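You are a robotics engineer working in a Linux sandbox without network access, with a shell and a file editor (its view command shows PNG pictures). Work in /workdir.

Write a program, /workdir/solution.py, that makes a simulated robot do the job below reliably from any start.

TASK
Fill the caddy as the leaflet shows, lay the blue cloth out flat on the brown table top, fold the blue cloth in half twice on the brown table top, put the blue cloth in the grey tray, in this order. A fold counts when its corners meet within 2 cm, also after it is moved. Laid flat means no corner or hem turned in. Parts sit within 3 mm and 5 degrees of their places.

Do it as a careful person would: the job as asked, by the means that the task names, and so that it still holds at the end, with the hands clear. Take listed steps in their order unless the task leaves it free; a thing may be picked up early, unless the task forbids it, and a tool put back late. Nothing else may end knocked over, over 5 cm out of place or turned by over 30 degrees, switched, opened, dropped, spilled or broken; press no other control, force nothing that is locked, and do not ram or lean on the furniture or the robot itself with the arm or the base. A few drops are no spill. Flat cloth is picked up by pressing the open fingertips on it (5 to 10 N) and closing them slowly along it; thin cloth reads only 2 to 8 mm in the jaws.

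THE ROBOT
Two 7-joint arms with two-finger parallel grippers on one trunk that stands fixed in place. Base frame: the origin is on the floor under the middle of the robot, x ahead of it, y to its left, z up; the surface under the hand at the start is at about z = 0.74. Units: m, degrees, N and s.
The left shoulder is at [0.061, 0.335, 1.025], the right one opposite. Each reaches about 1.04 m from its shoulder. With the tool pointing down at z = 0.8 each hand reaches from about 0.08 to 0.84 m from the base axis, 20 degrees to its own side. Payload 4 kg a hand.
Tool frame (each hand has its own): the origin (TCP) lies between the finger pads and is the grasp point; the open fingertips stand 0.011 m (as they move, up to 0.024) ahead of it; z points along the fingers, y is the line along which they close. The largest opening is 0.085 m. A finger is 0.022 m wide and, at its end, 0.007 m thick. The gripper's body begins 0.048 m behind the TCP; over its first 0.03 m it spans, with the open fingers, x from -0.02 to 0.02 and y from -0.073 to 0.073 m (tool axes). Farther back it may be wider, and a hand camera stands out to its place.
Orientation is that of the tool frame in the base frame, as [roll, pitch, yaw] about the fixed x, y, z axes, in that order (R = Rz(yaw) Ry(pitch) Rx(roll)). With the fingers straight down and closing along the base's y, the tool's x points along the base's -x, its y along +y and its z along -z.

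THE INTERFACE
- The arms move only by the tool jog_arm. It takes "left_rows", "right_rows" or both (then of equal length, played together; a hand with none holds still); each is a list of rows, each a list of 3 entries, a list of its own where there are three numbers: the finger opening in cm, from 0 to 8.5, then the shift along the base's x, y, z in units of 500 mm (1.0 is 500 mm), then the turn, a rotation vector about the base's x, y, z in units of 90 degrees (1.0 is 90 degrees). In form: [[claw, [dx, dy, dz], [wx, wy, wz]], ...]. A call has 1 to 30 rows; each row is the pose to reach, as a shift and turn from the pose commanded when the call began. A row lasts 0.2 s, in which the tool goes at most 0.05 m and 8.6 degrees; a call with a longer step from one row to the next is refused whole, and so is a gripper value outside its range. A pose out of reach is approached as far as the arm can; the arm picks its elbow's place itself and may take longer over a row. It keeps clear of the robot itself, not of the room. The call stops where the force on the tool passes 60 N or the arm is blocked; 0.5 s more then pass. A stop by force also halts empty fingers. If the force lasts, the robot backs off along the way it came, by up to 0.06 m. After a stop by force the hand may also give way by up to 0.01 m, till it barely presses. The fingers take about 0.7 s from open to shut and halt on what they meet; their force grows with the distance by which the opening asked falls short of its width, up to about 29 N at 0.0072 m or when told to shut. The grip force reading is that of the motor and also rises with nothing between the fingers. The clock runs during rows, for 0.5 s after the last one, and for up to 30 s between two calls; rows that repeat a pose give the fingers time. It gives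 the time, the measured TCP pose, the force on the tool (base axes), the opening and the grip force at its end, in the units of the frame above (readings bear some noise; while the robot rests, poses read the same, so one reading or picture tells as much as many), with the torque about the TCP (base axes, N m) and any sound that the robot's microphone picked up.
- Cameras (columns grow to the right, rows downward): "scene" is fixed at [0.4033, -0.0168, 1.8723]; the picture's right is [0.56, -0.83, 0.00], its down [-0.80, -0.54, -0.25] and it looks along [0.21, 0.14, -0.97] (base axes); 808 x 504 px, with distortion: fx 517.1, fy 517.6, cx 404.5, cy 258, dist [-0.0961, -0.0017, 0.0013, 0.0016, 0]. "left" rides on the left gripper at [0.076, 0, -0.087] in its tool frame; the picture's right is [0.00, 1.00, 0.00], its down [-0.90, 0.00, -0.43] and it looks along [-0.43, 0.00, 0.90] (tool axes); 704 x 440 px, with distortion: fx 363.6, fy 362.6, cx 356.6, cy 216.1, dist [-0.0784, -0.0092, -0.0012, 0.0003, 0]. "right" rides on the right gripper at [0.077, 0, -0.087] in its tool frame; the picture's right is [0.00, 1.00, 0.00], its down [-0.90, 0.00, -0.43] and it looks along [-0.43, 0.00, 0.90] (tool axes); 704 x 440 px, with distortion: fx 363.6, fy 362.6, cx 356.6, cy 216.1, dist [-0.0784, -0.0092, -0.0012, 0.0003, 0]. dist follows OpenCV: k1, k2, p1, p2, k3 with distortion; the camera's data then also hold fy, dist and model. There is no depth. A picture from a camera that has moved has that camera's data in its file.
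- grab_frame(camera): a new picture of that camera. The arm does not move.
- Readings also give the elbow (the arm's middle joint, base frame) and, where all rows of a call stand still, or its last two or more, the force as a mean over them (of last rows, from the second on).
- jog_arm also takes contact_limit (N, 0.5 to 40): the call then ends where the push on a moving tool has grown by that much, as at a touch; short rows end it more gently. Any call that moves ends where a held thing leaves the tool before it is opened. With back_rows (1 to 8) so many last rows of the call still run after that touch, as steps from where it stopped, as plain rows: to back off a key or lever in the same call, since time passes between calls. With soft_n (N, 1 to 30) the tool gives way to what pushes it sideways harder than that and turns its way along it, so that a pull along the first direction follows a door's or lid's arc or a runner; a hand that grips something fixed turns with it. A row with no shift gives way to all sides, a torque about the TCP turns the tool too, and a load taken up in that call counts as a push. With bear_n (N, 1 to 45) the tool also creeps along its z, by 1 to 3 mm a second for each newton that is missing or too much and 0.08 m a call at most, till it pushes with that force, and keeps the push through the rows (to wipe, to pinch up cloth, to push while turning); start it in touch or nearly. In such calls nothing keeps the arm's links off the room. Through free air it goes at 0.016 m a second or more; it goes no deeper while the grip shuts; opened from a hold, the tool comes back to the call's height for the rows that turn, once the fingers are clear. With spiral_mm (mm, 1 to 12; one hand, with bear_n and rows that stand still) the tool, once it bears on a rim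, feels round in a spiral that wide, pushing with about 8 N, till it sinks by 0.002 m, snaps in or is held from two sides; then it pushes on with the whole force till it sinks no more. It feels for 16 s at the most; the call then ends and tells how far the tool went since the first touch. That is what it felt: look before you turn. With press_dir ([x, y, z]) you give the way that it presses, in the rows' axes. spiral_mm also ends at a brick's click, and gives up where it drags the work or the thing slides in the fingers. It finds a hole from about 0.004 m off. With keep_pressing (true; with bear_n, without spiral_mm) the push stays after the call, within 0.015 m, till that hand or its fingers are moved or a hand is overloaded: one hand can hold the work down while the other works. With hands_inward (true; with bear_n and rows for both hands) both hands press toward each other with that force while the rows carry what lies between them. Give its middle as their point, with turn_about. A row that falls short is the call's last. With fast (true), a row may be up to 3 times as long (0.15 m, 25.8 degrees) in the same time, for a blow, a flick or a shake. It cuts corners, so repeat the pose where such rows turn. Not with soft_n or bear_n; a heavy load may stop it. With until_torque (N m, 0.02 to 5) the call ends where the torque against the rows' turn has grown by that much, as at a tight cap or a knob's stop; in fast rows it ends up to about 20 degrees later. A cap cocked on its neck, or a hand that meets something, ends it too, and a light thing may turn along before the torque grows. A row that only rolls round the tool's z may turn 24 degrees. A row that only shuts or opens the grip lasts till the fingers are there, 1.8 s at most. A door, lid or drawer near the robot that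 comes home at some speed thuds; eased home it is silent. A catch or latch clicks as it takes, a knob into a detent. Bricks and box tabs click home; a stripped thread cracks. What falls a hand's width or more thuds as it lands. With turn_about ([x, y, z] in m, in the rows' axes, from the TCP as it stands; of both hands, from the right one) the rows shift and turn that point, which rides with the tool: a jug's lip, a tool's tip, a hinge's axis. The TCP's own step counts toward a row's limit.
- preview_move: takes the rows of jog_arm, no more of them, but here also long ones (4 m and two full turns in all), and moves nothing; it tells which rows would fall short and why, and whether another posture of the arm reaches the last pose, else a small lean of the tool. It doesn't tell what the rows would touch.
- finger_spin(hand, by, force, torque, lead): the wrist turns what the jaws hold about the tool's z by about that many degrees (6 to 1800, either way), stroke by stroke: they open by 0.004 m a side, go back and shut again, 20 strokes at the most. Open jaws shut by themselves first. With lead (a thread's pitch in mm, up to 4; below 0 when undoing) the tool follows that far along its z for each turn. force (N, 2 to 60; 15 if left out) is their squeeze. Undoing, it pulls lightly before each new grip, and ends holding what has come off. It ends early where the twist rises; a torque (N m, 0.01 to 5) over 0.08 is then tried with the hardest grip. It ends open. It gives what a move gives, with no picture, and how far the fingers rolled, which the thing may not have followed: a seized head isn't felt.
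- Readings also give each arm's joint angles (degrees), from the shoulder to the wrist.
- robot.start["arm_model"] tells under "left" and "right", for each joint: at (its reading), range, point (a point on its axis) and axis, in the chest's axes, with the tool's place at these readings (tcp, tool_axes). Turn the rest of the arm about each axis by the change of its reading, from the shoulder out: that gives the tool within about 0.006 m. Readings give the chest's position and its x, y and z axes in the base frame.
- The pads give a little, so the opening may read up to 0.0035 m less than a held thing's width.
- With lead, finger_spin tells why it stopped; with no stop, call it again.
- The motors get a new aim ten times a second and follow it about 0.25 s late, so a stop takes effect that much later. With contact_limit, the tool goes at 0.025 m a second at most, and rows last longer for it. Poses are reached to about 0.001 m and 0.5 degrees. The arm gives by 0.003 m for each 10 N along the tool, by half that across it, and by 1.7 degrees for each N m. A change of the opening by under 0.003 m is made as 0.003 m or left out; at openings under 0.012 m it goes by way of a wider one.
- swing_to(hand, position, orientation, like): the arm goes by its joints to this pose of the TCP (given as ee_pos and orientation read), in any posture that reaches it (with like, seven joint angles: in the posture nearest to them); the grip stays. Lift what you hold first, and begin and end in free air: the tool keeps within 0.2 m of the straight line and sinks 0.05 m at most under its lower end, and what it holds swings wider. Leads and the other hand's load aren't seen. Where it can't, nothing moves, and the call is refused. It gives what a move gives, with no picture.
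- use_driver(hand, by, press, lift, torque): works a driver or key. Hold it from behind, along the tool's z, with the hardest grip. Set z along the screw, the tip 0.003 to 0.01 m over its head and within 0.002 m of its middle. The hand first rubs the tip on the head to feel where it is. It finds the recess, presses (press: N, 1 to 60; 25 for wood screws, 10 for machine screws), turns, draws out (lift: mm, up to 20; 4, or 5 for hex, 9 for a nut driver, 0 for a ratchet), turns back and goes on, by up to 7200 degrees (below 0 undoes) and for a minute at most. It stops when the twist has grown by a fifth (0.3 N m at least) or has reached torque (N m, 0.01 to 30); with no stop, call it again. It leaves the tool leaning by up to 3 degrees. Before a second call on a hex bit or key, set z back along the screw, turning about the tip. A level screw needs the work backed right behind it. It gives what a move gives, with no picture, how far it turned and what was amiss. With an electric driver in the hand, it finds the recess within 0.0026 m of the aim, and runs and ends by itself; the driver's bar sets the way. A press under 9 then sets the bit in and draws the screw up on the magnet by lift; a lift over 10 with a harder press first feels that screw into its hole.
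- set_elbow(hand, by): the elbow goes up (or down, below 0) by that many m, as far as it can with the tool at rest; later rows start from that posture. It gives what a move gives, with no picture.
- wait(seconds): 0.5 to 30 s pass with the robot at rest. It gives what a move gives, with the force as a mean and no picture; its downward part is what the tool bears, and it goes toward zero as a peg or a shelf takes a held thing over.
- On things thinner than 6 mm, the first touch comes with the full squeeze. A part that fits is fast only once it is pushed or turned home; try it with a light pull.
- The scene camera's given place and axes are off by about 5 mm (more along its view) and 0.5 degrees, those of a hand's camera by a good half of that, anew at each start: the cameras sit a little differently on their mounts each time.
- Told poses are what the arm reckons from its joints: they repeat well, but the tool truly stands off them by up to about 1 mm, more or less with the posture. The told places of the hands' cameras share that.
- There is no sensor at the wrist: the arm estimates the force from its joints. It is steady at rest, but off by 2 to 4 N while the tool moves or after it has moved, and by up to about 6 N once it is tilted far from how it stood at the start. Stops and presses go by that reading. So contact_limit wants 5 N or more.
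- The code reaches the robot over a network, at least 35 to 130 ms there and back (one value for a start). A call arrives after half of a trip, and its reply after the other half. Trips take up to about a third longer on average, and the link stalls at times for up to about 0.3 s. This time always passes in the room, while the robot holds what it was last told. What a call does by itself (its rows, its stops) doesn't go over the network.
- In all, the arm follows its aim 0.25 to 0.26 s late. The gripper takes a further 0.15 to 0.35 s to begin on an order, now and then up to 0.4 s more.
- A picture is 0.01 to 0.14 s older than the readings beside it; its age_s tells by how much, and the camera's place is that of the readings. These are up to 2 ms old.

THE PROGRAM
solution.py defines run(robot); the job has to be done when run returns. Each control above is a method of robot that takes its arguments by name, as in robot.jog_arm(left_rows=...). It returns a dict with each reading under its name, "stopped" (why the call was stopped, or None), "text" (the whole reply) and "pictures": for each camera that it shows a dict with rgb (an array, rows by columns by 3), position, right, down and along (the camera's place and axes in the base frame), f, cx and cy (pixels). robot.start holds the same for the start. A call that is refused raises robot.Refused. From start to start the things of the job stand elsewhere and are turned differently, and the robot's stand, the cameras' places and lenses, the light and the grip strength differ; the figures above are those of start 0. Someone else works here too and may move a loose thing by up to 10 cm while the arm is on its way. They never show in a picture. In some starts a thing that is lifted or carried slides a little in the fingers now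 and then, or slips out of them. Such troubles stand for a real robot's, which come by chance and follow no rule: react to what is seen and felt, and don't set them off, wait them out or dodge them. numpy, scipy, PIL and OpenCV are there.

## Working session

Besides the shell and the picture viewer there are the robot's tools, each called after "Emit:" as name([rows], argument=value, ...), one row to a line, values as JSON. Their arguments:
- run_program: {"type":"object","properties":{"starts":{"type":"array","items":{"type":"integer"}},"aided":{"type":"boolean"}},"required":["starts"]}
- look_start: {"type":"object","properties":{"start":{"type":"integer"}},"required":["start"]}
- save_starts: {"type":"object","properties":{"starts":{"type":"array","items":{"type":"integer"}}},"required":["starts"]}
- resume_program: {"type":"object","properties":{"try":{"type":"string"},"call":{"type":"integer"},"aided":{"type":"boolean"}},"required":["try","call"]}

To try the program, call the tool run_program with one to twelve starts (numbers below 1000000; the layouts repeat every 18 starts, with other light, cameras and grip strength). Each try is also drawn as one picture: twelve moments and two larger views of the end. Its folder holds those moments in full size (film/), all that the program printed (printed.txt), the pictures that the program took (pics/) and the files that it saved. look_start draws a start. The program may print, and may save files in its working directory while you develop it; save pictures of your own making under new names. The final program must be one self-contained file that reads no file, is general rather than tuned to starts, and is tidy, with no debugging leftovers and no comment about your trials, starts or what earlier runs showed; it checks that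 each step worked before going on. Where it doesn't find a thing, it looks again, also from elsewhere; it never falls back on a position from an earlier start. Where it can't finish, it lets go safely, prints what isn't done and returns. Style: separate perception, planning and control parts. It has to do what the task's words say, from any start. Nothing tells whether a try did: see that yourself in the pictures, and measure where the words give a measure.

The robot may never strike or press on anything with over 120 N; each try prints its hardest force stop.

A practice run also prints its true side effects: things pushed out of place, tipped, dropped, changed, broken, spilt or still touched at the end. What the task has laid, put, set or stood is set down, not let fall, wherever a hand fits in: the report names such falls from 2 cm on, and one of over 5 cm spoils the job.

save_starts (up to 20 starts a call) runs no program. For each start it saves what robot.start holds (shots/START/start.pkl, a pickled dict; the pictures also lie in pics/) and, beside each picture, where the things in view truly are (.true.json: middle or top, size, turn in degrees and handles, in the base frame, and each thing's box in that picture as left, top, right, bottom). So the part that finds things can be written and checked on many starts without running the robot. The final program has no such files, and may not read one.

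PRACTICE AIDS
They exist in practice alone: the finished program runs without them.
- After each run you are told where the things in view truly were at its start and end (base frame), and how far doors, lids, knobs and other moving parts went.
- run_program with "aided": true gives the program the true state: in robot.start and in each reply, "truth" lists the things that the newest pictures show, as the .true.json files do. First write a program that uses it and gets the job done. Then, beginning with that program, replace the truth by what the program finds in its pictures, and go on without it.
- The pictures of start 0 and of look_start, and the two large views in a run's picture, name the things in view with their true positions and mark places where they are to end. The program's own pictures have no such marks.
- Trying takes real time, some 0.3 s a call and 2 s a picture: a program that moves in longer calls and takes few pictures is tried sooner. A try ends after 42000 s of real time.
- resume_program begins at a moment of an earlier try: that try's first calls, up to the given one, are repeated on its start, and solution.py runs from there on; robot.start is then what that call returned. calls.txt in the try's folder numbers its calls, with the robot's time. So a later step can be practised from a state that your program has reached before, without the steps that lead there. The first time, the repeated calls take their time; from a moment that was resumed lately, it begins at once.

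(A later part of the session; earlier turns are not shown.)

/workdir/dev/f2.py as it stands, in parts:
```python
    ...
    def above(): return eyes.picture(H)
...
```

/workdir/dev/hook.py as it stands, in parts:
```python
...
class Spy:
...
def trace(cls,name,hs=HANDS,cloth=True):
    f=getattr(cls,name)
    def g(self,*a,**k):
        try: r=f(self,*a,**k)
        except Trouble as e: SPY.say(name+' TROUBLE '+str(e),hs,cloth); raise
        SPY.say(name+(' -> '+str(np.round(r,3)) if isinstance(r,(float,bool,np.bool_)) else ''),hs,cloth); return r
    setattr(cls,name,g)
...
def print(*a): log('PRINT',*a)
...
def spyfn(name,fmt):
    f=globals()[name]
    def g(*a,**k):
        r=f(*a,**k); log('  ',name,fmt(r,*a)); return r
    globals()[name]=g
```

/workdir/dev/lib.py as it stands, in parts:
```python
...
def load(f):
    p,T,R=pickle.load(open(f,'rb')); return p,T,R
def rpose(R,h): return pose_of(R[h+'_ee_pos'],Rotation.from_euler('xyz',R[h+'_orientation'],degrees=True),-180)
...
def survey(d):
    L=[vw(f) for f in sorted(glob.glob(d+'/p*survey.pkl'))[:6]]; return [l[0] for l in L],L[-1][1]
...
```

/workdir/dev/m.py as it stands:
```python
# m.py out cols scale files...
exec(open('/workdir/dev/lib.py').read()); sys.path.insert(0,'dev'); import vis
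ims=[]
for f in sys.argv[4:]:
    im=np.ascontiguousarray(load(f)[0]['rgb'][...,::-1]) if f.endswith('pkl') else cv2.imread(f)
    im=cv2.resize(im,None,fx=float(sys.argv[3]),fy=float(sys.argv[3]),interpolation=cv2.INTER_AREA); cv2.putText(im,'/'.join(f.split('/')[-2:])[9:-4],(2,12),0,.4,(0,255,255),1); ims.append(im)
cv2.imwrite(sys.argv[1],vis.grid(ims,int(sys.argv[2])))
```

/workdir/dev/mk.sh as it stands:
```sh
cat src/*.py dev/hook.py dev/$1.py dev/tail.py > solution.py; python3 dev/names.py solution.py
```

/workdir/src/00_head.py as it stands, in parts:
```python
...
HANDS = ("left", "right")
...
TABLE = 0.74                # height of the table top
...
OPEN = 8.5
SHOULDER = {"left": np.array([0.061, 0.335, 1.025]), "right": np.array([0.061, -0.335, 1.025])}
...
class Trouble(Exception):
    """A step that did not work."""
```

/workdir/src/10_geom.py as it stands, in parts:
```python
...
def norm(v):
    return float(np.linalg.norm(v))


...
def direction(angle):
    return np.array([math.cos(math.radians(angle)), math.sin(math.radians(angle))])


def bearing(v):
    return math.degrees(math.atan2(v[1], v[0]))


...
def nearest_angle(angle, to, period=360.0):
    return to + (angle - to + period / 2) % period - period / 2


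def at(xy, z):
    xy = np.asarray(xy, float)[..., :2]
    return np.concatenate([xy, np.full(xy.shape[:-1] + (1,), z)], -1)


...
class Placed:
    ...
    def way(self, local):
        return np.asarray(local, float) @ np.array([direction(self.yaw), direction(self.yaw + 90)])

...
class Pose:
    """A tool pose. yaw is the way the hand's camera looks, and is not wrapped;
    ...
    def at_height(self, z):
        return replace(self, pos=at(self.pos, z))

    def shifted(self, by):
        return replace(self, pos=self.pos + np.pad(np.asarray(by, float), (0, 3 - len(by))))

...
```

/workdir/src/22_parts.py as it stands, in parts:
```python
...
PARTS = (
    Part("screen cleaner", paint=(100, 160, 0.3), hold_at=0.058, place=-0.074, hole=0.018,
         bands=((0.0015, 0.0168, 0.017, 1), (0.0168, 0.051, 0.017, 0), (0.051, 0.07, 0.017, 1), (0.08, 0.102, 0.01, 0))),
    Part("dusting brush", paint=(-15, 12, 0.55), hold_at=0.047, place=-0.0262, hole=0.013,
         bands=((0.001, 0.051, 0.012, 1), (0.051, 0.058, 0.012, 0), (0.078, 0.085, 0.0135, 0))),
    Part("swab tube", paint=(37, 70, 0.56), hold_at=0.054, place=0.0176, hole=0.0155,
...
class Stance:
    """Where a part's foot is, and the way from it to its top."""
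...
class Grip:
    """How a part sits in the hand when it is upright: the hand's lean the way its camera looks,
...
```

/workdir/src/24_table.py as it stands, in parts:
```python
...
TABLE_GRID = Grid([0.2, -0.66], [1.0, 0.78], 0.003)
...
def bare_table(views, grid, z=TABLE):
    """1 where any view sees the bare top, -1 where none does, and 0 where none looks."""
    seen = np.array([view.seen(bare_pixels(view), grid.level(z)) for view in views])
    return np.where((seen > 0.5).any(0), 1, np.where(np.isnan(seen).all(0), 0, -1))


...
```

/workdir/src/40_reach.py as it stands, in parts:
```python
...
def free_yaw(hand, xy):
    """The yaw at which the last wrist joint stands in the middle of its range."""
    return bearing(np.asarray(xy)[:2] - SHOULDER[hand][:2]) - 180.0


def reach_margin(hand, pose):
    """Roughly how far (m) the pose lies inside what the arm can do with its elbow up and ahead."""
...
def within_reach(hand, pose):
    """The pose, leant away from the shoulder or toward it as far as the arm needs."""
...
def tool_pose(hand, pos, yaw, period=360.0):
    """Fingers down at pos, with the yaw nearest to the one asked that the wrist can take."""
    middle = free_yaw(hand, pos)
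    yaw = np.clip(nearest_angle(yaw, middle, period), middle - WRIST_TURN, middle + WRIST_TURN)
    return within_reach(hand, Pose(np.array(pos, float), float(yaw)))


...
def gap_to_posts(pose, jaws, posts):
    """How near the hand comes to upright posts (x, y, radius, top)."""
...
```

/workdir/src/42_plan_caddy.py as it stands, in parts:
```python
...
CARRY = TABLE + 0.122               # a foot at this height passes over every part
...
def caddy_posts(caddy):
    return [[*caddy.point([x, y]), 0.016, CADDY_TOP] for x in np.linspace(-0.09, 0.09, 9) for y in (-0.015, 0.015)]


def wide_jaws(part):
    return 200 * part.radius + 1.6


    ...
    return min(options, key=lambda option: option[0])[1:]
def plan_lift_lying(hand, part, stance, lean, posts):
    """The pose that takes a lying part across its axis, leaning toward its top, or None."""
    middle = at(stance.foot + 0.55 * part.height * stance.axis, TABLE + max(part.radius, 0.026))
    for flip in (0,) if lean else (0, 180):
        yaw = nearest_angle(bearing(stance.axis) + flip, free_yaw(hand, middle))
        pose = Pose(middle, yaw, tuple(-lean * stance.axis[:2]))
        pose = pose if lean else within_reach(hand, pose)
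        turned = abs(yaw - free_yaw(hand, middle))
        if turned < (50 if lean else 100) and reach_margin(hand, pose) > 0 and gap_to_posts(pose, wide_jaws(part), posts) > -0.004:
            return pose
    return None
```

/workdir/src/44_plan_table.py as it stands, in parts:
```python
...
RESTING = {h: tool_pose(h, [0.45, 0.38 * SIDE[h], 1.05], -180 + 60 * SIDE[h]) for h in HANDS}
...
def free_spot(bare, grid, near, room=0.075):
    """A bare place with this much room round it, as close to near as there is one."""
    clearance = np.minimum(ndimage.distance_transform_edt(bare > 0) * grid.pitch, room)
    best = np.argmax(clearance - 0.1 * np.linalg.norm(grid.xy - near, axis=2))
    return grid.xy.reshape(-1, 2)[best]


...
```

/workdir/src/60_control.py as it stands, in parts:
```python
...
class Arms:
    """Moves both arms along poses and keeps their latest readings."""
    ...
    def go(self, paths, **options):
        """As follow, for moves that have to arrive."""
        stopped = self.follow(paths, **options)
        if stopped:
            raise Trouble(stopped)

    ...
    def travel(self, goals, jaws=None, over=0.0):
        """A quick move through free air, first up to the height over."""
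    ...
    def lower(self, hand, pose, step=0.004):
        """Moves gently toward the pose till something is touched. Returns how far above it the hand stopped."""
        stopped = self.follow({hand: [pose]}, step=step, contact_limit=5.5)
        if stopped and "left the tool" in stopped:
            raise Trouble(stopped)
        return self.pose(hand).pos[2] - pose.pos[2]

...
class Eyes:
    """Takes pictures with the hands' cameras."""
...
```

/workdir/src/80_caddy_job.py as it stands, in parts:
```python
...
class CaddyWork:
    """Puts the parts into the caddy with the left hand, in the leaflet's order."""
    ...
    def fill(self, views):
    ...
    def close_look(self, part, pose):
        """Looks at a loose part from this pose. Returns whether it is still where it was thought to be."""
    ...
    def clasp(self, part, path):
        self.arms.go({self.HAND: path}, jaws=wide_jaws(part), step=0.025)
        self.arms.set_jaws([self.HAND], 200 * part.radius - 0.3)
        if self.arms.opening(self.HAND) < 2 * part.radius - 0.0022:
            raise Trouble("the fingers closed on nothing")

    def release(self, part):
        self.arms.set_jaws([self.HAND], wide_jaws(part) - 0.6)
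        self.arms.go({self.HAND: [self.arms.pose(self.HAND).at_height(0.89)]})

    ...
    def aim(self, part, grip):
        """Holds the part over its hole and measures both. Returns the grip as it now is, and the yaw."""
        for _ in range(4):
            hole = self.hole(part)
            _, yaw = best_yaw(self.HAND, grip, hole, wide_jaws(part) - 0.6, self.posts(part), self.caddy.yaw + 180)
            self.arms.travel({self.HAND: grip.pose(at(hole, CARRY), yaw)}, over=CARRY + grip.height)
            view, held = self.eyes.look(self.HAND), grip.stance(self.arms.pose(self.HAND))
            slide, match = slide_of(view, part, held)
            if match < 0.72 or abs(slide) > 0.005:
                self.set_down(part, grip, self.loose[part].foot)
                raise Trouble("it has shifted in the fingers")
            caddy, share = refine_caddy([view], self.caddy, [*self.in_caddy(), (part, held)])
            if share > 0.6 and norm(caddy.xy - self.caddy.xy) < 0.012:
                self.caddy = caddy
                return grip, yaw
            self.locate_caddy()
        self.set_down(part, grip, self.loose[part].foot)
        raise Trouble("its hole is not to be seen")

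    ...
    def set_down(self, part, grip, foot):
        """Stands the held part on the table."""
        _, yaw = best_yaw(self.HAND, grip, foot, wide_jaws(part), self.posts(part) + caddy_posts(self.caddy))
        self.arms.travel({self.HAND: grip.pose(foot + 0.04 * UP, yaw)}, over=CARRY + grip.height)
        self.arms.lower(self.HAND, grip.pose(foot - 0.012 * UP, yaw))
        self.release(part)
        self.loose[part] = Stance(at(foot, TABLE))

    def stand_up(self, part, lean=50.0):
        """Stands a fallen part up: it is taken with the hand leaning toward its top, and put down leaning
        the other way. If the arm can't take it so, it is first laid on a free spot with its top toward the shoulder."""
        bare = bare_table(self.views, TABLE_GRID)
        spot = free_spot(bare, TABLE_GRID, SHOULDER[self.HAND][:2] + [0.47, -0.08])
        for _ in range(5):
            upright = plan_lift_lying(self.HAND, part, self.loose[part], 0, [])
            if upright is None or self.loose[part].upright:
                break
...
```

```bash
cd /workdir; cat dev/explib.py | head -120; cat dev/x2.py; cat dev/vis.py; cat dev/passes.py; cat dev/f1.py
```

```text
import numpy as np, cv2, pickle, time
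from scipy.spatial.transform import Rotation as Rot, Slerp
def down(yaw=0., tilt=0., roll=0.):
    """tool down; yaw about z; tilt>0 leans the fingers forward (away from the camera side)"""
    return Rot.from_euler('z',yaw,degrees=True)*Rot.from_euler('x',roll,degrees=True)*Rot.from_euler('y',-tilt,degrees=True)*Rot.from_euler('xyz',[180,0,180],degrees=True)
CAM=np.array([0.076,0,-0.087])
def wrapyaw(y,lo=-340): return (y-lo)%360+lo
def symyaw(y,near): return near+(y-near+90)%180-90
def campose(p,yaw=-180,tilt=-15):
    return (np.array(p)-down(yaw,tilt).apply(CAM),(yaw,tilt,0),8.5)
_print=print
def print(*a):
    with open('log.txt','a') as f: _print(*a,file=f)
class X:
    def __init__(s,robot):
        s.r=robot; s.last=robot.start; s.g={h:min(8.5,s.last[h+'_opening']*100) for h in('left','right')}
        for h in s.g:
            if s.g[h]<1.0: s.g[h]=0
        s.T={}; s.upd(); s.t0=time.time()
    def upd(s):
        for t in s.last.get('truth',[]): s.T[t['name']]=t
    def pos(s,h): return np.array(s.last[h+'_ee_pos'])
    def rot(s,h): return Rot.from_euler('xyz',s.last[h+'_orientation'],degrees=True)
    def ytr(s,h):
        y,r,t=(s.rot(h)*down().inv()).as_euler('ZXY',degrees=True)
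        j7=s.last[h+'_joint angles'][6]; est=-165-j7 if h=='left' else j7-165
        return np.array([est+(y-est+180)%360-180,-t,r])
    def say(s,tag,hs=('left','right')):
        L=s.last
        print(tag,'t',L['t'],'rt',round(time.time()-s.t0),L.get('stopped') or '',*[f"|{h[0]} {s.pos(h).round(3).tolist()} {s.ytr(h).round().tolist()} F{L[h+'_force']} o{L[h+'_opening']} f{L[h+'_finger_force']}" for h in hs])
        t=s.T.get('blue cloth')
        if t: print('    cloth',t.get('own_corners'),t.get('lies_open'),t.get('top_z'))
    def move(s,step=0.04,astep=8,hold=0,kw={},**tg):
        return s.path(step,astep,hold,kw,**{h:[v] for h,v in tg.items()})
    def path(s,step=0.04,astep=8,hold=0,kw={},**tg):
        """tg: hand=[(pos,(yaw,tilt,roll),grip),...]"""
        cur={h:(s.pos(h),s.ytr(h)) for h in tg}; seq={h:[] for h in tg}
        for k in range(len(next(iter(tg.values())))):
            n=1; nxt={}
            for h in tg:
                p,a,g=tg[h][k]
                p=cur[h][0] if p is None else np.array(p,float)
                a=cur[h][1] if a is None else np.array((list(np.atleast_1d(a))+[0,0])[:3],float)
                if g is not None: s.g[h]=g
                nxt[h]=(p,a); da=np.abs(a-cur[h][1])
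                pure=da[1:].max()<1.5 and np.linalg.norm(p-cur[h][0])<0.002 and np.abs(a[1:]).max()<1.5 and False
                n=max(n,int(np.ceil(np.linalg.norm(p-cur[h][0])/step)),int(np.ceil(np.linalg.norm(da)*1.02/astep)))
            for h in tg:
                for i in range(n):
                    f=(i+1)/n; seq[h].append((cur[h][0]*(1-f)+nxt[h][0]*f,down(*(cur[h][1]*(1-f)+nxt[h][1]*f)),s.g[h]))
            cur=nxt
        for h in seq: seq[h]+=[seq[h][-1]]*hold
        N=len(next(iter(seq.values()))); i=0
        while i<N:
            m=min(30,N-i)
            for h in seq:
                for j in range(m):
                    if np.degrees((seq[h][i+j][1]*s.rot(h).inv()).magnitude())>170: m=j; break
            rows={h+'_rows':[[float(g),((p-s.pos(h))/0.5).tolist(),((R*s.rot(h).inv()).as_rotvec(degrees=True)/90).tolist()] for p,R,g in seq[h][i:i+m]] for h in seq}
            s.last=s.r.jog_arm(**rows,**kw); s.upd(); i+=m
            if s.last['stopped']: print('STOP',s.last['stopped']); break
            bad=[h for h in seq if np.linalg.norm(seq[h][i-1][0]-s.pos(h))>0.012 or np.degrees((seq[h][i-1][1]*s.rot(h).inv()).magnitude())>4]
            if bad: _print('SHORT'); print('SHORT',bad,[s.last[h+'_joint angles'] for h in bad],seq[bad[0]][i-1][0],s.pos(bad[0]),s.ytr(bad[0]),s.last['text'].split('\n')[0][:200]); raise RuntimeError('short')
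        return s.last
    def snap(s,cam,name):
        r=s.r.grab_frame(camera=cam); p=r['pictures'][cam]
        for t in r.get('truth',[]): s.T[t['name']]=t
        pickle.dump((p,dict(s.T),{k:v for k,v in s.last.items() if k not in('pictures','truth')}),open(f'{name}.pkl','wb')); cv2.imwrite(f'{name}.png',p['rgb'][...,::-1]); return p
    def rows(s,h,gs,**kw):
        hs=[h] if isinstance(h,str) else h
        s.last=s.r.jog_arm(**{k+'_rows':[[float(g),[0,0,0],[0,0,0]] for g in gs] for k in hs},**kw); s.upd()
        for k in hs: s.g[k]=gs[-1]
        return s.last
    def corners(s): return np.array(s.T['blue cloth']['own_corners'])
    def pinch(s,g=4,n=8,bear=7,**tg):
        """tg: hand=(xy,yaw)"""
        s.path(**{h:[([*p,0.83],y,g),([*p,0.767],y,g)] for h,(p,y) in tg.items()})
        hs=list(tg)
        gs=[g]*4+list(np.linspace(g,0,n+1)[1:])+[0]*3
        s.last=s.r.jog_arm(**{k+'_rows':[[float(a),[0.0003*(i%2),0,0],[0,0,0]] for i,a in enumerate(gs)] for k in hs},bear_n=bear); s.upd()
        for k in hs: s.g[k]=0
        s.say('pinch',hs)
def unit(v): v=np.array(v,float); return v/np.linalg.norm(v)
def ang(u): return float(np.degrees(np.arctan2(u[1],u[0])))
import pickle, time
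def log(*a):
    with open('log.txt','a') as f: print(*a,file=f)
class X(Arms):
    def __init__(s,robot):
        super().__init__(robot); s.T={}; s.t0=time.time(); s.upd(robot.start); s.calls=0
    def upd(s,r):
        for t in r.get('truth',[]): s.T[t['name']]=t
    def jog(s,rows,**o):
        r=super().jog(rows,**o); s.upd(s.reading); s.calls+=1
        if r: log('STOP',r)
        return r
    def say(s,tag,hs=HANDS):
        L=s.reading
        log(tag,'#',s.calls,'t',L['t'],'rt',round(time.time()-s.t0),*[f"|{h[0]} {s.pose(h).pos.round(3).tolist()} {s.pose(h).yaw:.0f} F{L[h+'_force']} o{L[h+'_opening']}" for h in hs])
        t=s.T.get('blue cloth')
        if t: log('    ',(np.array(t['own_corners'])*1000-[0,0,740]).round().astype(int).tolist(),t.get('lies_open'),t.get('top_z'))
    def snap(s,cam,name):
        r=s.robot.grab_frame(camera=cam); p=r['pictures'][cam]; s.upd(r); s.calls+=1
        pickle.dump((p,dict(s.T),{k:v for k,v in s.reading.items() if k not in('pictures','truth')}),open(f'{name}.pkl','wb')); return p
    def corners(s): return np.array(s.T['blue cloth']['own_corners'])
    def P(s,xy,z,yaw): return Pose(at(xy,z),yaw)
    def look(s,name,z=1.05):
        c=s.T['blue cloth']['centre']
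        s.go({h:[s.pose(h).at_height(max(0.86,s.pose(h).pos[2])),Pose(np.array([c[0],c[1]+dy,z]),yaw)] for h,dy,yaw in(('left',0.17,-90),('right',-0.17,-270))},jaws=8.5)
        s.snap('left',name+'l'); s.snap('right',name+'r'); s.say(name,[])
    def pinch2(s,getG,push=8,wide=3.5,steps=(2.7,2.0,1.3,0),least=0.001):
        todo=None
        for n in range(3):
            G=getG(n); G={h:g for h,g in G.items() if todo is None or h in todo}
            if n==0: s.go({h:[s.pose(h).at_height(max(0.86,s.pose(h).pos[2])),g.at_height(0.88),g.at_height(0.8)] for h,g in G.items()},jaws=wide,turn=20,fast=True,step=0.06)
            else: s.set_jaws(todo,wide); s.go({h:[s.pose(h).at_height(0.8),g.at_height(0.8)] for h,g in G.items()})
            s.jog({h:[(g.at_height(q),wide) for q in (0.778,0.767)] for h,g in G.items()}); s.say('down',G)
            s.jog({h:[(s.pose(h).shifted([0.00015*(k%2)]),g) for k,g in enumerate([wide]*3+list(steps))] for h in G},bear_n=push); s.say('shut',G)
            s.go({h:[s.pose(h).at_height(0.778)] for h in G}); s.say('pinch',G)
            todo=[h for h in G if s.opening(h)<least]
            if not todo: return
        raise Trouble('no grip')
import numpy as np, cv2, pickle
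def proj(p,P):
    P=np.asarray(P,float); R=np.array([p['right'],p['down'],p['along']],float)
    c=(P-np.array(p['position']))@R.T; x=c[...,0]/c[...,2]; y=c[...,1]/c[...,2]; r=x*x+y*y
    k1,k2,p1,p2,k3=p['dist']; d=1+k1*r+k2*r*r+k3*r**3
    u=(x*d+2*p1*x*y+p2*(r+2*x*x))*p['f']+p['cx']; v=(y*d+p1*(r+2*y*y)+2*p2*x*y)*p['fy']+p['cy']
    bad=(c[...,2]<0.02)|(r>2.2); u=np.where(bad,-1e3,u)
    return np.stack([u,v],-1)
def ortho(p,c,half,res,z=0.742):
    hx,hy=(half,half) if np.isscalar(half) else half
    xs=c[0]+hx-np.arange(int(2*hx/res))*res; ys=c[1]+hy-np.arange(int(2*hy/res))*res
    Xg,Yg=np.meshgrid(xs,ys,indexing='ij'); uv=proj(p,np.stack([Xg,Yg,Xg*0+z],-1)).astype(np.float32)
    im=cv2.remap(np.ascontiguousarray(p['rgb'][...,::-1]),uv[...,0],uv[...,1],cv2.INTER_CUBIC)
    return im,lambda q:(int(round((c[1]+hy-q[1])/res)),int(round((c[0]+hx-q[0])/res)))
def onplane(p,P,z=0.742):
    o=np.array(p['position']); P=np.array(P); return o+(P-o)*(z-o[2])/(P[2]-o[2])
def grid(ims,cols):
    H=max(i.shape[0] for i in ims);W=max(i.shape[1] for i in ims)
    R=-(-len(ims)//cols); M=np.zeros((R*H,cols*W,3),np.uint8)
    for k,i in enumerate(ims): M[k//cols*H:k//cols*H+i.shape[0],k%cols*W:k%cols*W+i.shape[1]]=i
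    return M
def clothview(f,half=0.2,res=0.001,label=None):
    p,T,_=pickle.load(open(f,'rb')); t=T['blue cloth']
    im,px=ortho(p,t['centre'],half,res)
    for k,q in enumerate(t['own_corners']):
        a=px(onplane(p,q)); cv2.circle(im,a,3,(0,0,255),1); cv2.putText(im,str(k),(a[0]+5,a[1]-5),0,0.45,(0,255,255),1)
    cv2.putText(im,(label or f.split('_')[-1][:-4])+f" {t['lies_open']}",(3,14),0,0.45,(255,255,255),1)
    return im
if __name__=='__main__':
    import sys,os
    out,cols,half,res=sys.argv[1],int(sys.argv[2]),float(sys.argv[3]),float(sys.argv[4])
    cv2.imwrite(out,grid([clothview(f,half,res) for f in sys.argv[5:] if os.path.exists(f)],cols))
def raw(f): return np.ascontiguousarray(pickle.load(open(f,'rb'))[0]['rgb'][...,::-1])
def stack(parts):
    W=max(p.shape[1] for p in parts); return np.vstack([np.pad(p,((0,0),(0,W-p.shape[1]),(0,0))) for p in parts])
# montage of the looks of runs: passes.py out run_dirs...
exec(open('/workdir/dev/lib.py').read()); sys.path.insert(0,'dev'); import vis,re
def mounts(d):
    M={h:np.zeros(6) for h in HANDS}
    for l in open(d+'/log.txt'):
        m=re.match(r'mount (\w+) \[(.*)\]',l)
        if m: M[m[1]]=np.array(m[2].split(),float)/1000
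    return M
def looks(d,pat='look'):
    fs=sorted(glob.glob(d+'/p*.pkl')); out=[]
    for a,b in zip(fs,fs[1:]):
        na,nb=(int(os.path.basename(f)[1:4]) for f in(a,b))
        if nb==na+1 and os.path.basename(a)[4]=='l' and os.path.basename(b)[4]=='r' and 'survey' not in a and 'look' in a: out.append((a,b))
    return out
def cell(d,a,b,half=0.2,res=0.002,which=0):
    M=mounts(d); pa,_,_=load(a); pb,T,_=load(b); V=[View(pa,M['left']),View(pb,M['right'])]; t=T['blue cloth']; c0=np.array(t['centre'][:2])
    g=Grid(c0-half,c0+half,res); im=np.ascontiguousarray(V[which].sample(V[which].rgb,g.level(0.745))[::-1,::-1,::-1].astype(np.uint8))
    px=lambda q:(int((c0[1]+half-q[1])/res),int((c0[0]+half-q[0])/res))
    c=find_cloth(V,c0)
    if c is not None:
        for q in c.outline[::6]: cv2.circle(im,px(q),0,(255,255,255),-1)
        for k in c.tips:
            if k.angle<118: cv2.putText(im,str(int(k.angle)),tuple(np.add(px(k.xy-0.018*k.inward),(-8,3))),0,0.3,(0,255,0),1)
    for k,q in enumerate(t['own_corners']): cv2.putText(im,str(k),tuple(np.add(px(q),(-3,4))),0,0.38,(0,0,255),1)
    cv2.putText(im,f"{d.split('start')[-1]}#{os.path.basename(a)[1:4]} {t['lies_open']}",(2,10),0,0.38,(0,255,255),1)
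    return im
if __name__=='__main__':
    rows=[[cell(d,a,b) for a,b in looks(d)] for d in sys.argv[2:]]; n=max(map(len,rows)); Z=np.zeros((200,200,3),np.uint8)
    cv2.imwrite(sys.argv[1],vis.grid([c for r in rows for c in r+[Z]*(n-len(r))],n))
for n in('take','stretch','spread_once'): trace(ClothWork,n)
def run(robot):
    global SPY; SPY=robot=Spy(robot); arms=Arms(robot); eyes=Eyes(robot)
    dev_survey(arms,eyes); area,posts=dev_park(arms); log(area)
    w=ClothWork(arms,eyes,area,posts,SPY.T['blue cloth']['centre'][:2]); let_go=[]; tried=[]; passes=0
    for i in range(7):
        c=w.look(); SPY.say(f'LOOK area {c.area/CLOTH**2:.2f}',[])
        if passes==3: break
        hold=plan_spreading(c,posts,let_go,tried)
        if hold is None: log('no hold'); break
        got=w.take(hold)
        if len(got)<2:
            tried+=[hold.pinches[h].xy for h in HANDS if h not in got]; arms.unpinch(HANDS); continue
        let_go=w.spread_once(hold); tried=[]; passes+=1
```

```bash
cd /workdir; python3 dev/m.py tmp/a.png 3 0.6 runs/019_start36/p013l_close_look.pkl runs/019_start36/p025l_close_look.pkl runs/019_start36/p039l_close_look.pkl runs/019_start36/p048l_close_look.pkl runs/019_start36/p050l_close_look.pkl runs/019_start36/p059l_close_look.pkl; python3 - <<'E'
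exec(open('/workdir/dev/lib.py').read())
for n in('013','025','039','048','050','059'):
    p,T,R=load(f'runs/019_start36/p{n}l_close_look.pkl'); print(n,rpose(R,'left').pos,round(rpose(R,'left').yaw),rpose(R,'left').lean,{k:v for k,v in T.get('screen cleaner',{}).items() if k!='box'})
part=PARTS[0]
for xy in([.563,.321],[.48,.24],[.5,.3],[.42,.3],[.6,.3]):
    ax=at(direction(free_yaw('left',xy)),0); st=Stance(at(xy,.757)-.056*ax,ax)
    for lean in(30,40,45,50):
        pose=Pose(at(xy,.766),free_yaw('left',xy),tuple(-lean*ax[:2])); print(xy,lean,round(reach_margin('left',pose),3),end=' | ')
    print()
E
```

```text
013 [0.42 0.22 0.88] -198 (np.float64(-0.033687699123119266), np.float64(0.22105451434822293)) {'name': 'screen cleaner', 'centre': [0.421, 0.219, 0.791], 'size': [0.034, 0.034, 0.102], 'yaw': 99.0, 'tilt': 0, 'foot_top_z': [0.74, 0.842]}
025 [0.43 0.22 0.88] -197 (np.float64(0.1908480656995962), np.float64(-0.059808158450077975)) {'name': 'screen cleaner', 'centre': [0.428, 0.219, 0.791], 'size': [0.034, 0.034, 0.102], 'yaw': 99.0, 'tilt': 0, 'foot_top_z': [0.74, 0.842]}
039 [0.41 0.21 0.87] -135 (np.float64(0.42451024521061104), np.float64(0.14067836315065183)) {'name': 'screen cleaner', 'centre': [0.38, 0.188, 0.757], 'size': [0.034, 0.034, 0.102], 'yaw': 127.0, 'tilt': 90, 'foot_top_z': [0.734, 0.78]}
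048 [0.56 0.32 0.87] -182 (np.float64(0.0055843277447085345), np.float64(0.1999220230078832)) {'name': 'screen cleaner', 'centre': [0.595, 0.341, 0.757], 'size': [0.034, 0.034, 0.102], 'yaw': -60.0, 'tilt': 90, 'foot_top_z': [0.734, 0.78]}
050 [0.6  0.34 0.87] -150 (np.float64(0.013787407685117447), np.float64(-0.2231812419846368)) {'name': 'screen cleaner', 'centre': [0.595, 0.341, 0.757], 'size': [0.034, 0.034, 0.102], 'yaw': -60.0, 'tilt': 90, 'foot_top_z': [0.734, 0.78]}
059 [0.56 0.32 0.87] -182 (np.float64(-0.09402232820315008), np.float64(0.2028786858747905)) {'name': 'screen cleaner', 'centre': [0.567, 0.324, 0.757], 'size': [0.034, 0.034, 0.102], 'yaw': 121.0, 'tilt': 90, 'foot_top_z': [0.734, 0.78]}
[0.563, 0.321] 30 0.087 | [0.563, 0.321] 40 0.044 | [0.563, 0.321] 45 0.026 | [0.563, 0.321] 50 0.011 | 
[0.48, 0.24] 30 0.015 | [0.48, 0.24] 40 -0.029 | [0.48, 0.24] 45 -0.046 | [0.48, 0.24] 50 -0.059 | 
[0.5, 0.3] 30 0.026 | [0.5, 0.3] 40 -0.018 | [0.5, 0.3] 45 -0.035 | [0.5, 0.3] 50 -0.048 | 
[0.42, 0.3] 30 -0.054 | [0.42, 0.3] 40 -0.097 | [0.42, 0.3] 45 -0.113 | [0.42, 0.3] 50 -0.123 | 
[0.6, 0.3] 30 0.125 | [0.6, 0.3] 40 0.082 | [0.6, 0.3] 45 0.063 | [0.6, 0.3] 50 0.049 | 
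```

View /workdir/tmp/a.png

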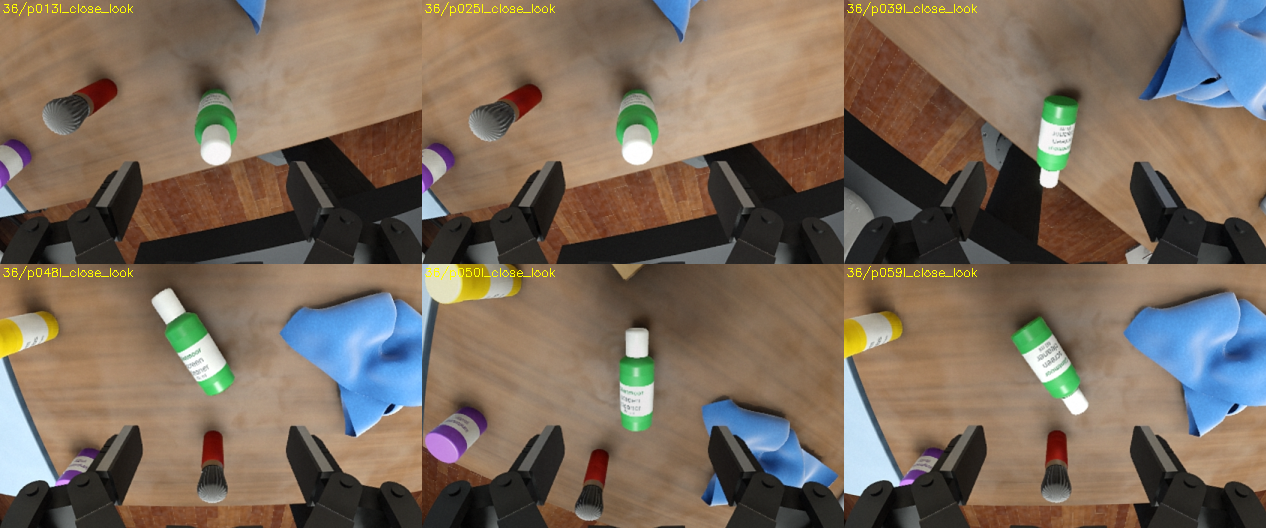

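```bash
cd /workdir; cat dev/f2.py | head -60; grep -h -i "cleaner" runs/017_start{18,20,22}/log.txt | head -20; head -30 runs/018_start36/log.txt; grep -c "left the tool" runs/01[789]*/log.txt
```

```text
def run(robot):
    global SPY; SPY=robot=Spy(robot); arms=Arms(robot); eyes=Eyes(robot); T=SPY.T; H='left'
    dev_survey(arms,eyes)
    arms.travel(dict(right=tool_pose('right',[0.45,-0.35,1.05],-200)))
    def hover(): return eyes.picture(H)
    def above(): return eyes.picture(H)
    def after(): return eyes.picture(H)
    cad=lambda:Placed(np.array(T['cleaning caddy']['centre'][:2]),T['cleaning caddy']['yaw'])
    ft=lambda p:at(T[p.name]['centre'],T[p.name]['foot_top_z'][0])
    for p in PARTS:
      try:
        for _ in range(3):
            c=cad(); foot=ft(p); others=[q for o in PARTS if o!=p for q in part_posts(o,ft(o))]; hole=at(c.point([p.place,0]),CADDY_FLOOR)
            g,yaw=plan_grip(H,p,foot,hole,c,others+caddy_posts(c),others)
            arms.travel({H:g.pose(at(foot,TABLE+0.135-g.height),yaw)},OPEN,over=0.9); hover()
            if norm(ft(p)-foot)<0.003: break
            log('MOVED',p.name,ft(p)-foot)
        arms.go({H:[arms.pose(H),g.pose(at(foot,TABLE+0.12-g.height),yaw),g.pose(foot,yaw)]},jaws=wide_jaws(p),step=0.025)
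        arms.set_jaws([H],200*p.radius-0.25); SPY.say(f"grip {p.name} f{arms.reading['left_finger_force']:.0f}",[H],0)
        _,y2=best_yaw(H,g,hole,wide_jaws(p)-.6,others,c.yaw+180)
        arms.travel({H:g.pose(at(hole,CARRY),y2)},over=CARRY+g.height); above(); SPY.say('above',[H],0)
        t=T[p.name]; log('  part',np.round((np.array(t['centre'])-arms.pose(H).pos)*1000),t['tilt'],'caddy moved',norm(cad().xy-c.xy))
        c=cad(); hole=at(c.point([p.place,0]),CADDY_FLOOR)
        arms.go({H:[g.pose(at(hole,CADDY_TOP+0.006),y2)]},step=0.03)
        s=arms.follow({H:[g.pose(at(hole,TABLE),y2)]},step=0.01,contact_limit=6); z=arms.pose(H).pos[2]-g.height; SPY.say(f'down z{z:.4f}',[H],0)
        if z>0.755:
            arms.jog({H:[(arms.pose(H),arms.jaws[H])]*3},bear_n=8,spiral_mm=4,press_dir=[0,0,-1]); log(arms.reading['text'][:300]); SPY.say('spiral',[H],0)
            s=arms.follow({H:[arms.pose(H).at_height(TABLE+g.height)]},step=0.01,contact_limit=6); z=arms.pose(H).pos[2]-g.height; SPY.say(f'down z{z:.4f}',[H],0)
        arms.set_jaws([H],wide_jaws(p)-0.6); arms.go({H:[arms.pose(H).at_height(0.89)]}); arms.set_jaws([H],OPEN); after()
        t=T[p.name]; log('  end',np.round((ft(p)-hole)*1000),t['tilt'])
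      except Trouble as e:
        SPY.say('TROUBLE '+str(e),[H],0); after(); log(T[p.name]); arms.set_jaws([H],OPEN); dev_survey(arms,eyes); log(T[p.name])
grip screen cleaner f6 #15 t19 rt62 |l [421,218,800] F[1,2,0] o33.3
grip screen cleaner f4 #15 t19 rt63 |l [551,384,799] F[0,-1,-1] o33.6
grip screen cleaner f6 #15 t19 rt86 |l [432,329,800] F[1,0,1] o33.2
runs/017_start18/log.txt:0
runs/017_start20/log.txt:0
runs/017_start22/log.txt:0
runs/017_start23/log.txt:0
runs/017_start24/log.txt:0
runs/017_start26/log.txt:0
runs/017_start29/log.txt:0
runs/017_start30/log.txt:0
runs/017_start31/log.txt:0
runs/017_start33/log.txt:0
runs/017_start34/log.txt:0
runs/017_start35/log.txt:0
runs/018_start36/log.txt:0
runs/018_start39/log.txt:0
runs/018_start43/log.txt:0
runs/018_start45/log.txt:0
runs/018_start47/log.txt:0
runs/018_start52/log.txt:0
runs/019_start36/log.txt:4
runs/019_start52/log.txt:0
```

```bash
cd /workdir; python3 - <<'E'
exec(open('/workdir/dev/lib.py').read())
for f in sorted(glob.glob('runs/01[89]*/p*aim.pkl')+glob.glob('runs/017_start1*/p*above.pkl')+glob.glob('runs/017_start2[02]/p*above.pkl')):
    p,T,R=load(f); print(f[5:],round(R['left_opening']*1000,1),R['left_finger_force'],R['left_force'])
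E
```

```text
017_start18/p017l_above.pkl 33.3 5.6 [-0.8, 1.8, 1.0]
017_start18/p029l_above.pkl 24.0 18.7 [-0.1, 0.8, -0.4]
017_start18/p043l_above.pkl 29.3 17.7 [0.6, 0.5, -1.0]
017_start18/p055l_above.pkl 40.5 17.7 [0.4, 1.0, -0.1]
017_start20/p017l_above.pkl 33.6 4.6 [-2.5, -0.2, -2.7]
017_start20/p029l_above.pkl 24.0 17.0 [-1.5, -0.9, -2.4]
017_start20/p041l_above.pkl 29.2 17.3 [-0.1, -1.5, -0.4]
017_start20/p053l_above.pkl 40.8 18.3 [0.4, -1.1, -2.5]
017_start22/p017l_above.pkl 33.2 6.2 [0.6, -1.6, 1.5]
017_start22/p029l_above.pkl 23.6 16.9 [0.3, 0.1, 1.2]
017_start22/p041l_above.pkl 29.2 17.6 [-0.1, 0.1, 1.4]
017_start22/p053l_above.pkl 40.4 17.4 [0.7, -0.2, 0.3]
019_start52/p017l_aim.pkl 33.4 4.5 [0.1, 0.7, -1.0]
019_start52/p029l_aim.pkl 27.0 13.7 [0.6, 0.1, -0.4]
019_start52/p046l_aim.pkl 26.2 19.1 [0.6, -0.6, -1.3]
019_start52/p065l_aim.pkl 25.8 17.2 [0.8, -0.1, -0.6]
019_start52/p077l_aim.pkl 28.5 17.0 [1.9, -1.3, -1.4]
019_start52/p089l_aim.pkl 39.9 17.8 [0.1, 0.0, -0.8]
```

```bash
cd /workdir; python3 - <<'E'
import re
p='src/42_plan_caddy.py'; s=open(p).read()
i=s.index('def plan_lift_lying')
s=s[:i]+'''

def lying_pose(hand, part, stance, flip, lean=0.0):
    """Astride a lying part, the camera looking toward its top (flip 0) or foot (180), the hand leaning toward its top."""
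    middle = at(stance.foot + 0.47 * part.height * stance.axis, TABLE + max(part.radius, 0.026))
    return Pose(middle, nearest_angle(bearing(stance.axis) + flip, free_yaw(hand, middle)), tuple(-lean * stance.axis[:2]))


def plan_taking_level(hand, part, stance):
    """The pose that takes a lying part from straight above."""
    poses = [lying_pose(hand, part, stance, flip) for flip in (0, 180)]
    return within_reach(hand, min(poses, key=lambda pose: abs(pose.yaw - free_yaw(hand, pose.pos))))


def plan_raising(hand, part, stance, posts):
    """The leaning pose that takes a lying part so that it can be stood up, and the grip then. None if there is none."""
    for flip, lean in ((0, 50), (180, 35), (0, 42), (180, 25)):
        pose, sign = lying_pose(hand, part, stance, flip, lean), -1 if flip else 1
        reach = min(reach_margin(hand, pose), reach_margin(hand, pose.at_height(0.9)))
        if abs(pose.yaw - free_yaw(hand, pose.pos)) < 120 and reach > 0 and gap_to_posts(pose, wide_jaws(part), posts) > 0.003:
            return pose, Grip(sign * (90 - lean), sign * (pose.pos[2] - stance.foot[2]), 0.47 * part.height)
    return None


def plan_relaying(hand, part, spot, posts):
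    """How to lay a part on a free spot so that it can be raised from there, even if it turns a little."""
    stances = [Stance(at(spot, TABLE + part.radius) - 0.47 * part.height * axis, axis)
               for axis in (at(direction(turn), 0) for turn in range(0, 360, 15))]
    good = np.array([plan_raising(hand, part, stance, posts) is not None for stance in stances], float)
    return stances[int(np.argmax(good * ndimage.gaussian_filter1d(good, 2, mode="wrap")))]


'''
open(p,'w').write(s)
p='src/80_caddy_job.py'; s=open(p).read()
i=s.index('    def stand_up')
s=s[:i]+'''    def stand_up(self, part):
        """Stands a fallen part up: it is taken with the hand leaning toward its top, and put down leaning
        the other way. If the arm can't take it so, it is first laid on a free spot where it can."""
        spot = free_spot(bare_table(self.views, TABLE_GRID), TABLE_GRID, SHOULDER[self.HAND][:2] + [0.5, -0.12])
        for _ in range(7):
            if self.loose[part].upright:
                return
            above = plan_taking_level(self.HAND, part, self.loose[part]).at_height(0.87)
            if not self.close_look(part, within_reach(self.HAND, above)):
                continue
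            stance, posts = self.loose[part], self.posts(part) + caddy_posts(self.caddy)
            pose, grip = plan_raising(self.HAND, part, stance, posts) or (plan_taking_level(self.HAND, part, stance), None)
            self.clasp(part, [pose.at_height(0.88), pose])
            if grip:
                self.arms.go({self.HAND: [pose.at_height(CARRY + grip.height)]})
                self.set_down(part, grip, at(spot, TABLE))
                return
            laid = plan_relaying(self.HAND, part, spot, posts)
            goal = tool_pose(self.HAND, at(spot, pose.pos[2]), pose.yaw + bearing(laid.axis) - bearing(stance.axis))
            self.arms.travel({self.HAND: goal.shifted([0, 0, 0.012])}, over=0.89)
            self.arms.lower(self.HAND, goal.shifted([0, 0, -0.003]))
            self.release(part)
            self.loose[part] = laid
        raise Trouble("it can't be stood up")


'''
s=s.replace("200 * part.radius - 0.3)","200 * part.radius - 0.55)").replace("2 * part.radius - 0.0022","2 * part.radius - 0.004")
s=s.replace('''            self.arms.travel({self.HAND: grip.pose(at(hole, CARRY), yaw)}, over=CARRY + grip.height)
''','''            self.arms.travel({self.HAND: grip.pose(at(hole, CARRY), yaw)}, over=CARRY + grip.height + 0.012)
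''')
s=s.replace('''            if match < 0.72 or abs(slide) > 0.005:
                self.set_down(part, grip, self.loose[part].foot)
                raise Trouble("it has shifted in the fingers")
''','''            if match < 0.72 or not -0.005 < slide < 0.018:
                self.set_down(part, grip, self.loose[part].foot)
                raise Trouble("it has shifted in the fingers")
            if slide > 0.003:
                grip = replace(grip, height=grip.height + slide)
                held = grip.stance(self.arms.pose(self.HAND))
''')
open(p,'w').write(s)
E
cat > dev/f4.py <<'E'
for n in('check_seat','stand_up','set_down','clasp'): trace(CaddyWork,n,['left'],False)
trace(Arms,'lower',['left'],False)
spyfn('slide_of',lambda r,v,p,s:f'{p.name} {r[0]*1e3:.1f} {r[1]:.2f} F{SPY.last["left_finger_force"]}'); spyfn('refine_part',lambda r,v,p,s:f'{norm(r[0].foot-s.foot)*1e3:.1f} {r[1]:.2f} {r[0].foot.round(3)} {bearing(r[0].axis):.0f}')
def run(robot):
    global SPY; SPY=robot=Spy(robot); arms=Arms(robot); eyes=Eyes(arms); arms.jaws={h:OPEN for h in HANDS}
    views=eyes.survey(); arms.travel({'right':RESTING['right']})
    caddy=CaddyWork(arms,eyes).fill(views)
E
sh dev/mk.sh f4; python3 - <<'E'
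exec(open('/workdir/dev/lib.py').read())
for xy in([.56,.215],[.48,.24],[.42,.3],[.6,.4],[.45,.45]):
    print(xy,''.join('#' if plan_raising('left',PARTS[0],Stance(at(xy,.757)-.048*at(direction(t),0),at(direction(t),0)),[]) else '.' for t in range(0,360,15)),bearing(plan_relaying('left',PARTS[0],np.array(xy),[]).axis))
E
```

```text
[0.56, 0.215] ######################## 0.0
[0.48, 0.24] ##########...########### 0.0
[0.42, 0.3] #########......######### 0.0
[0.6, 0.4] ######################## 0.0
[0.45, 0.45] ###########.....######## 0.0
```

Emit:
run_program(starts=[36], aided=true)

```text
start 36: the program ran to its end; ended at 199 s after 142 calls; force stops 0; side effects: none; picture: runs/020_start36/film.png
truly, at the start (base frame, m): cleaning caddy middle [0.731, 0.481, 0.755], turned 69.0 degrees; screen cleaner middle [0.421, 0.219, 0.791], turned 99.0 degrees; dusting brush middle [0.473, 0.325, 0.783], turned 155.0 degrees; swab tube middle [0.617, 0.494, 0.782], turned -68.0 degrees; putty tub middle [0.439, 0.49, 0.769], turned 89.0 degrees; blue cloth middle [0.575, 0.139, 0.758], its own corners [[0.476, 0.161, 0.745], [0.53, 0.139, 0.741], [0.619, 0.032, 0.77], [0.6, 0.256, 0.741]], 22% lying open; brown table top top [0.74, -0.18, 0.74], turned -90.0 degrees; cloth tray top [0.652, -0.163, 0.744], turned -66.0 degrees; grey tray middle [0.652, -0.163, 0.752], turned -66.0 degrees; white spacer middle [0.565, -0.36, 0.751], turned -90.0 degrees; white spacer middle [0.49, -0.36, 0.751], turned -90.0 degrees; white spacer middle [0.565, -0.406, 0.751], turned -90.0 degrees; white spacer middle [0.49, -0.406, 0.751], turned -90.0 degrees; white spacer middle [0.565, -0.452, 0.751], turned -90.0 degrees; white spacer middle [0.49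, -0.452, 0.751], turned -90.0 degrees
truly, at the end (base frame, m): cleaning caddy middle [0.731, 0.481, 0.755], turned 69.0 degrees; screen cleaner middle [0.705, 0.411, 0.799], turned -173.0 degrees; dusting brush middle [0.722, 0.455, 0.791], turned -137.0 degrees; swab tube middle [0.737, 0.497, 0.79], turned -14.0 degrees; putty tub middle [0.757, 0.547, 0.777], turned -69.0 degrees; blue cloth middle [0.575, 0.139, 0.758], its own corners [[0.476, 0.161, 0.745], [0.53, 0.139, 0.741], [0.619, 0.032, 0.77], [0.6, 0.256, 0.741]], 22% lying open; brown table top top [0.74, -0.18, 0.74], turned -90.0 degrees; cloth tray top [0.652, -0.163, 0.744], turned -66.0 degrees; teal plug middle [0.818, 0.633, 0.746], turned -90.0 degrees; teal patch lead middle [0.708, 0.653, 0.743]; teal plug middle [0.818, 0.673, 0.746], turned -90.0 degrees; black usb plug middle [0.816, 0.721, 0.744], turned -90.0 degrees; black usb lead middle [0.722, 0.741, 0.743]; black usb plug middle [0.816, 0.761, 0.744], turned -90.0 degrees; white spacer middle [0.49, -0.36, 0.751], turned -90.0 degrees; white spacer middle [0.49, -0.406, 0.751], turned -90.0 degrees
```

```bash
cd /workdir; cat runs/020_start36/log.txt | cut -c1-170; cat runs/020_start36/printed.txt | head
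```

```text
mount left [-0.35  2.64 -4.94  0.11  0.66  1.17]
mount right [ 1.14 -0.97  6.33 -0.3  -0.75 -0.16]
   refine_part 1.5 0.86 [0.421 0.219 0.74 ] 0
clasp #15 t21 rt89 |l [422,219,799] F[1,0,0] o32.8
   slide_of screen cleaner -2.5 0.88 F10.3
lower -> 0.006 #19 t27 rt127 |l [706,411,806] F[2,1,1] o32.8
   refine_part 1.1 0.69 [0.706 0.411 0.748] 0
check_seat #23 t31 rt144 |l [706,411,890] F[2,1,0] o85.3
   refine_part 2.8 0.68 [0.474 0.326 0.74 ] 0
clasp #27 t37 rt170 |l [475,326,787] F[1,1,3] o24.9
   slide_of dusting brush -2.5 0.99 F18.0
lower -> 0.007 #31 t44 rt211 |l [723,456,796] F[2,0,2] o24.9
   refine_part 0.8 0.52 [0.723 0.456 0.748] 0
check_seat #35 t48 rt230 |l [723,456,890] F[2,0,1] o85.3
   refine_part 2.1 0.78 [0.617 0.495 0.74 ] 0
clasp #39 t53 rt253 |l [617,495,794] F[2,1,0] o28.7
   slide_of swab tube -0.5 0.96 F17.6
lower -> 0.006 #43 t60 rt286 |l [739,497,802] F[1,0,1] o28.7
   refine_part 0.6 0.69 [0.739 0.497 0.748] 0
check_seat #47 t63 rt305 |l [738,498,890] F[1,0,0] o85.3
   refine_part 5.4 0.61 [0.439 0.491 0.74 ] 0
clasp #51 t69 rt330 |l [439,491,787] F[0,1,-1] o40.3
  STOP 52 stopped in row 5 (left hand): the held thing left the tool; the commanded pose is now the measured one
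PRINT putty tub: stopped in row 5 (left hand): the held thing left the tool; the commanded pose is now the measured one; looking again
   refine_part 3.7 0.82 [0.475 0.577 0.76 ] -57
   refine_part 3.0 0.82 [0.475 0.577 0.76 ] -58
clasp #66 t94 rt428 |l [489,553,766] F[2,-1,2] o40.9
lower -> 0.009 #69 t102 rt472 |l [509,251,764] F[4,-1,2] o40.3
set_down #71 t105 rt483 |l [508,250,890] F[4,-2,0] o50.5
stand_up #71 t105 rt483 |l [508,250,890] F[4,-2,0] o50.5
   refine_part 2.1 0.44 [0.499 0.254 0.74 ] 0
clasp #75 t111 rt507 |l [499,254,787] F[2,2,0] o39.7
   slide_of putty tub 15.5 0.64 F18.2
lower -> 0.012 #79 t120 rt551 |l [499,254,787] F[0,2,2] o39.7
set_down #81 t122 rt558 |l [498,254,891] F[0,1,0] o50.8
PRINT putty tub: it has shifted in the fingers; looking again
   refine_part 2.0 0.50 [0.502 0.256 0.74 ] 0
clasp #94 t139 rt610 |l [502,256,786] F[0,2,1] o39.7
  STOP 95 stopped in row 4 (left hand): the held thing left the tool; the commanded pose is now the measured one
PRINT putty tub: stopped in row 4 (left hand): the held thing left the tool; the commanded pose is now the measured one; looking again
   refine_part 2.7 0.50 [0.494 0.249 0.74 ] 0
clasp #108 t156 rt675 |l [494,250,787] F[-1,2,1] o39.7
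   slide_of putty tub 8.5 0.73 F18.1
lower -> 0.019 #112 t163 rt711 |l [758,546,816] F[0,1,3] o39.7
   slide_of putty tub 6.5 0.88 F17.7
lower -> 0.018 #117 t169 rt743 |l [758,546,822] F[1,1,2] o39.7
lower -> 0.018 #120 t173 rt763 |l [758,546,822] F[0,1,0] o39.7
lower -> 0.018 #123 t177 rt783 |l [759,548,822] F[0,1,1] o39.7
lower -> 0.018 #126 t181 rt803 |l [760,547,822] F[1,0,2] o39.7
lower -> 0.018 #129 t184 rt816 |l [757,547,822] F[1,0,2] o39.7
lower -> 0.018 #132 t187 rt834 |l [759,545,822] F[0,0,1] o39.7
lower -> 0.018 #135 t191 rt852 |l [758,549,822] F[0,1,3] o39.7
lower -> 0.001 #138 t195 rt871 |l [756,546,805] F[2,2,0] o39.7
   refine_part 0.6 0.79 [0.757 0.547 0.748] 0
check_seat #142 t199 rt888 |l [756,546,890] F[1,1,-1] o85.3
```

```bash
cd /workdir; ls runs/020_start36/*.pkl | tail -22 | xargs -n1 basename | tr '\n' ' '; python3 - <<'E'
exec(open('/workdir/dev/lib.py').read())
for f in sorted(glob.glob('runs/020_start36/p*.pkl')):
    if int(f.split('/')[-1][1:4])>47 and 'survey' not in f:
        p,T,R=load(f); t=T['putty tub']; print(f[-24:],rpose(R,'left').pos.round(3).tolist(),t['centre'],t['tilt'],t['foot_top_z'])
E
python3 dev/m.py tmp/a.png 3 0.6 $(ls runs/020_start36/p{049,062,064,073,077,110,115,142}*.pkl 2>/dev/null)
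```

```text
p047l_check_seat.pkl p049l_close_look.pkl p055l_survey.pkl p057l_survey.pkl p059l_survey.pkl p061l_close_look.pkl p063l_close_look.pkl p073l_close_look.pkl p077l_aim.pkl p084l_survey.pkl p086l_survey.pkl p088l_survey.pkl p090l_survey.pkl p092l_close_look.pkl p098l_survey.pkl p100l_survey.pkl p102l_survey.pkl p104l_survey.pkl p106l_close_look.pkl p110l_aim.pkl p115l_aim.pkl p142l_check_seat.pkl t36/p049l_close_look.pkl [0.439, 0.492, 0.874] [0.439, 0.49, 0.769] 0 [0.74, 0.798]
t36/p061l_close_look.pkl [0.494, 0.553, 0.87] [0.49, 0.55, 0.76] 90 [0.731, 0.789]
t36/p063l_close_look.pkl [0.49, 0.554, 0.87] [0.49, 0.55, 0.76] 90 [0.731, 0.789]
t36/p073l_close_look.pkl [0.503, 0.252, 0.875] [0.501, 0.253, 0.773] 180 [0.743, 0.802]
20_start36/p077l_aim.pkl [0.758, 0.546, 0.908] [0.759, 0.551, 0.891] 179 [0.861, 0.92]
t36/p092l_close_look.pkl [0.505, 0.254, 0.876] [0.503, 0.254, 0.769] 180 [0.74, 0.798]
t36/p106l_close_look.pkl [0.497, 0.25, 0.875] [0.495, 0.248, 0.769] 180 [0.74, 0.798]
20_start36/p110l_aim.pkl [0.758, 0.546, 0.909] [0.757, 0.547, 0.891] 180 [0.861, 0.92]
20_start36/p115l_aim.pkl [0.757, 0.547, 0.918] [0.757, 0.548, 0.895] 179 [0.865, 0.924]
t36/p142l_check_seat.pkl [0.756, 0.546, 0.89] [0.757, 0.547, 0.777] 180 [0.748, 0.806]
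```

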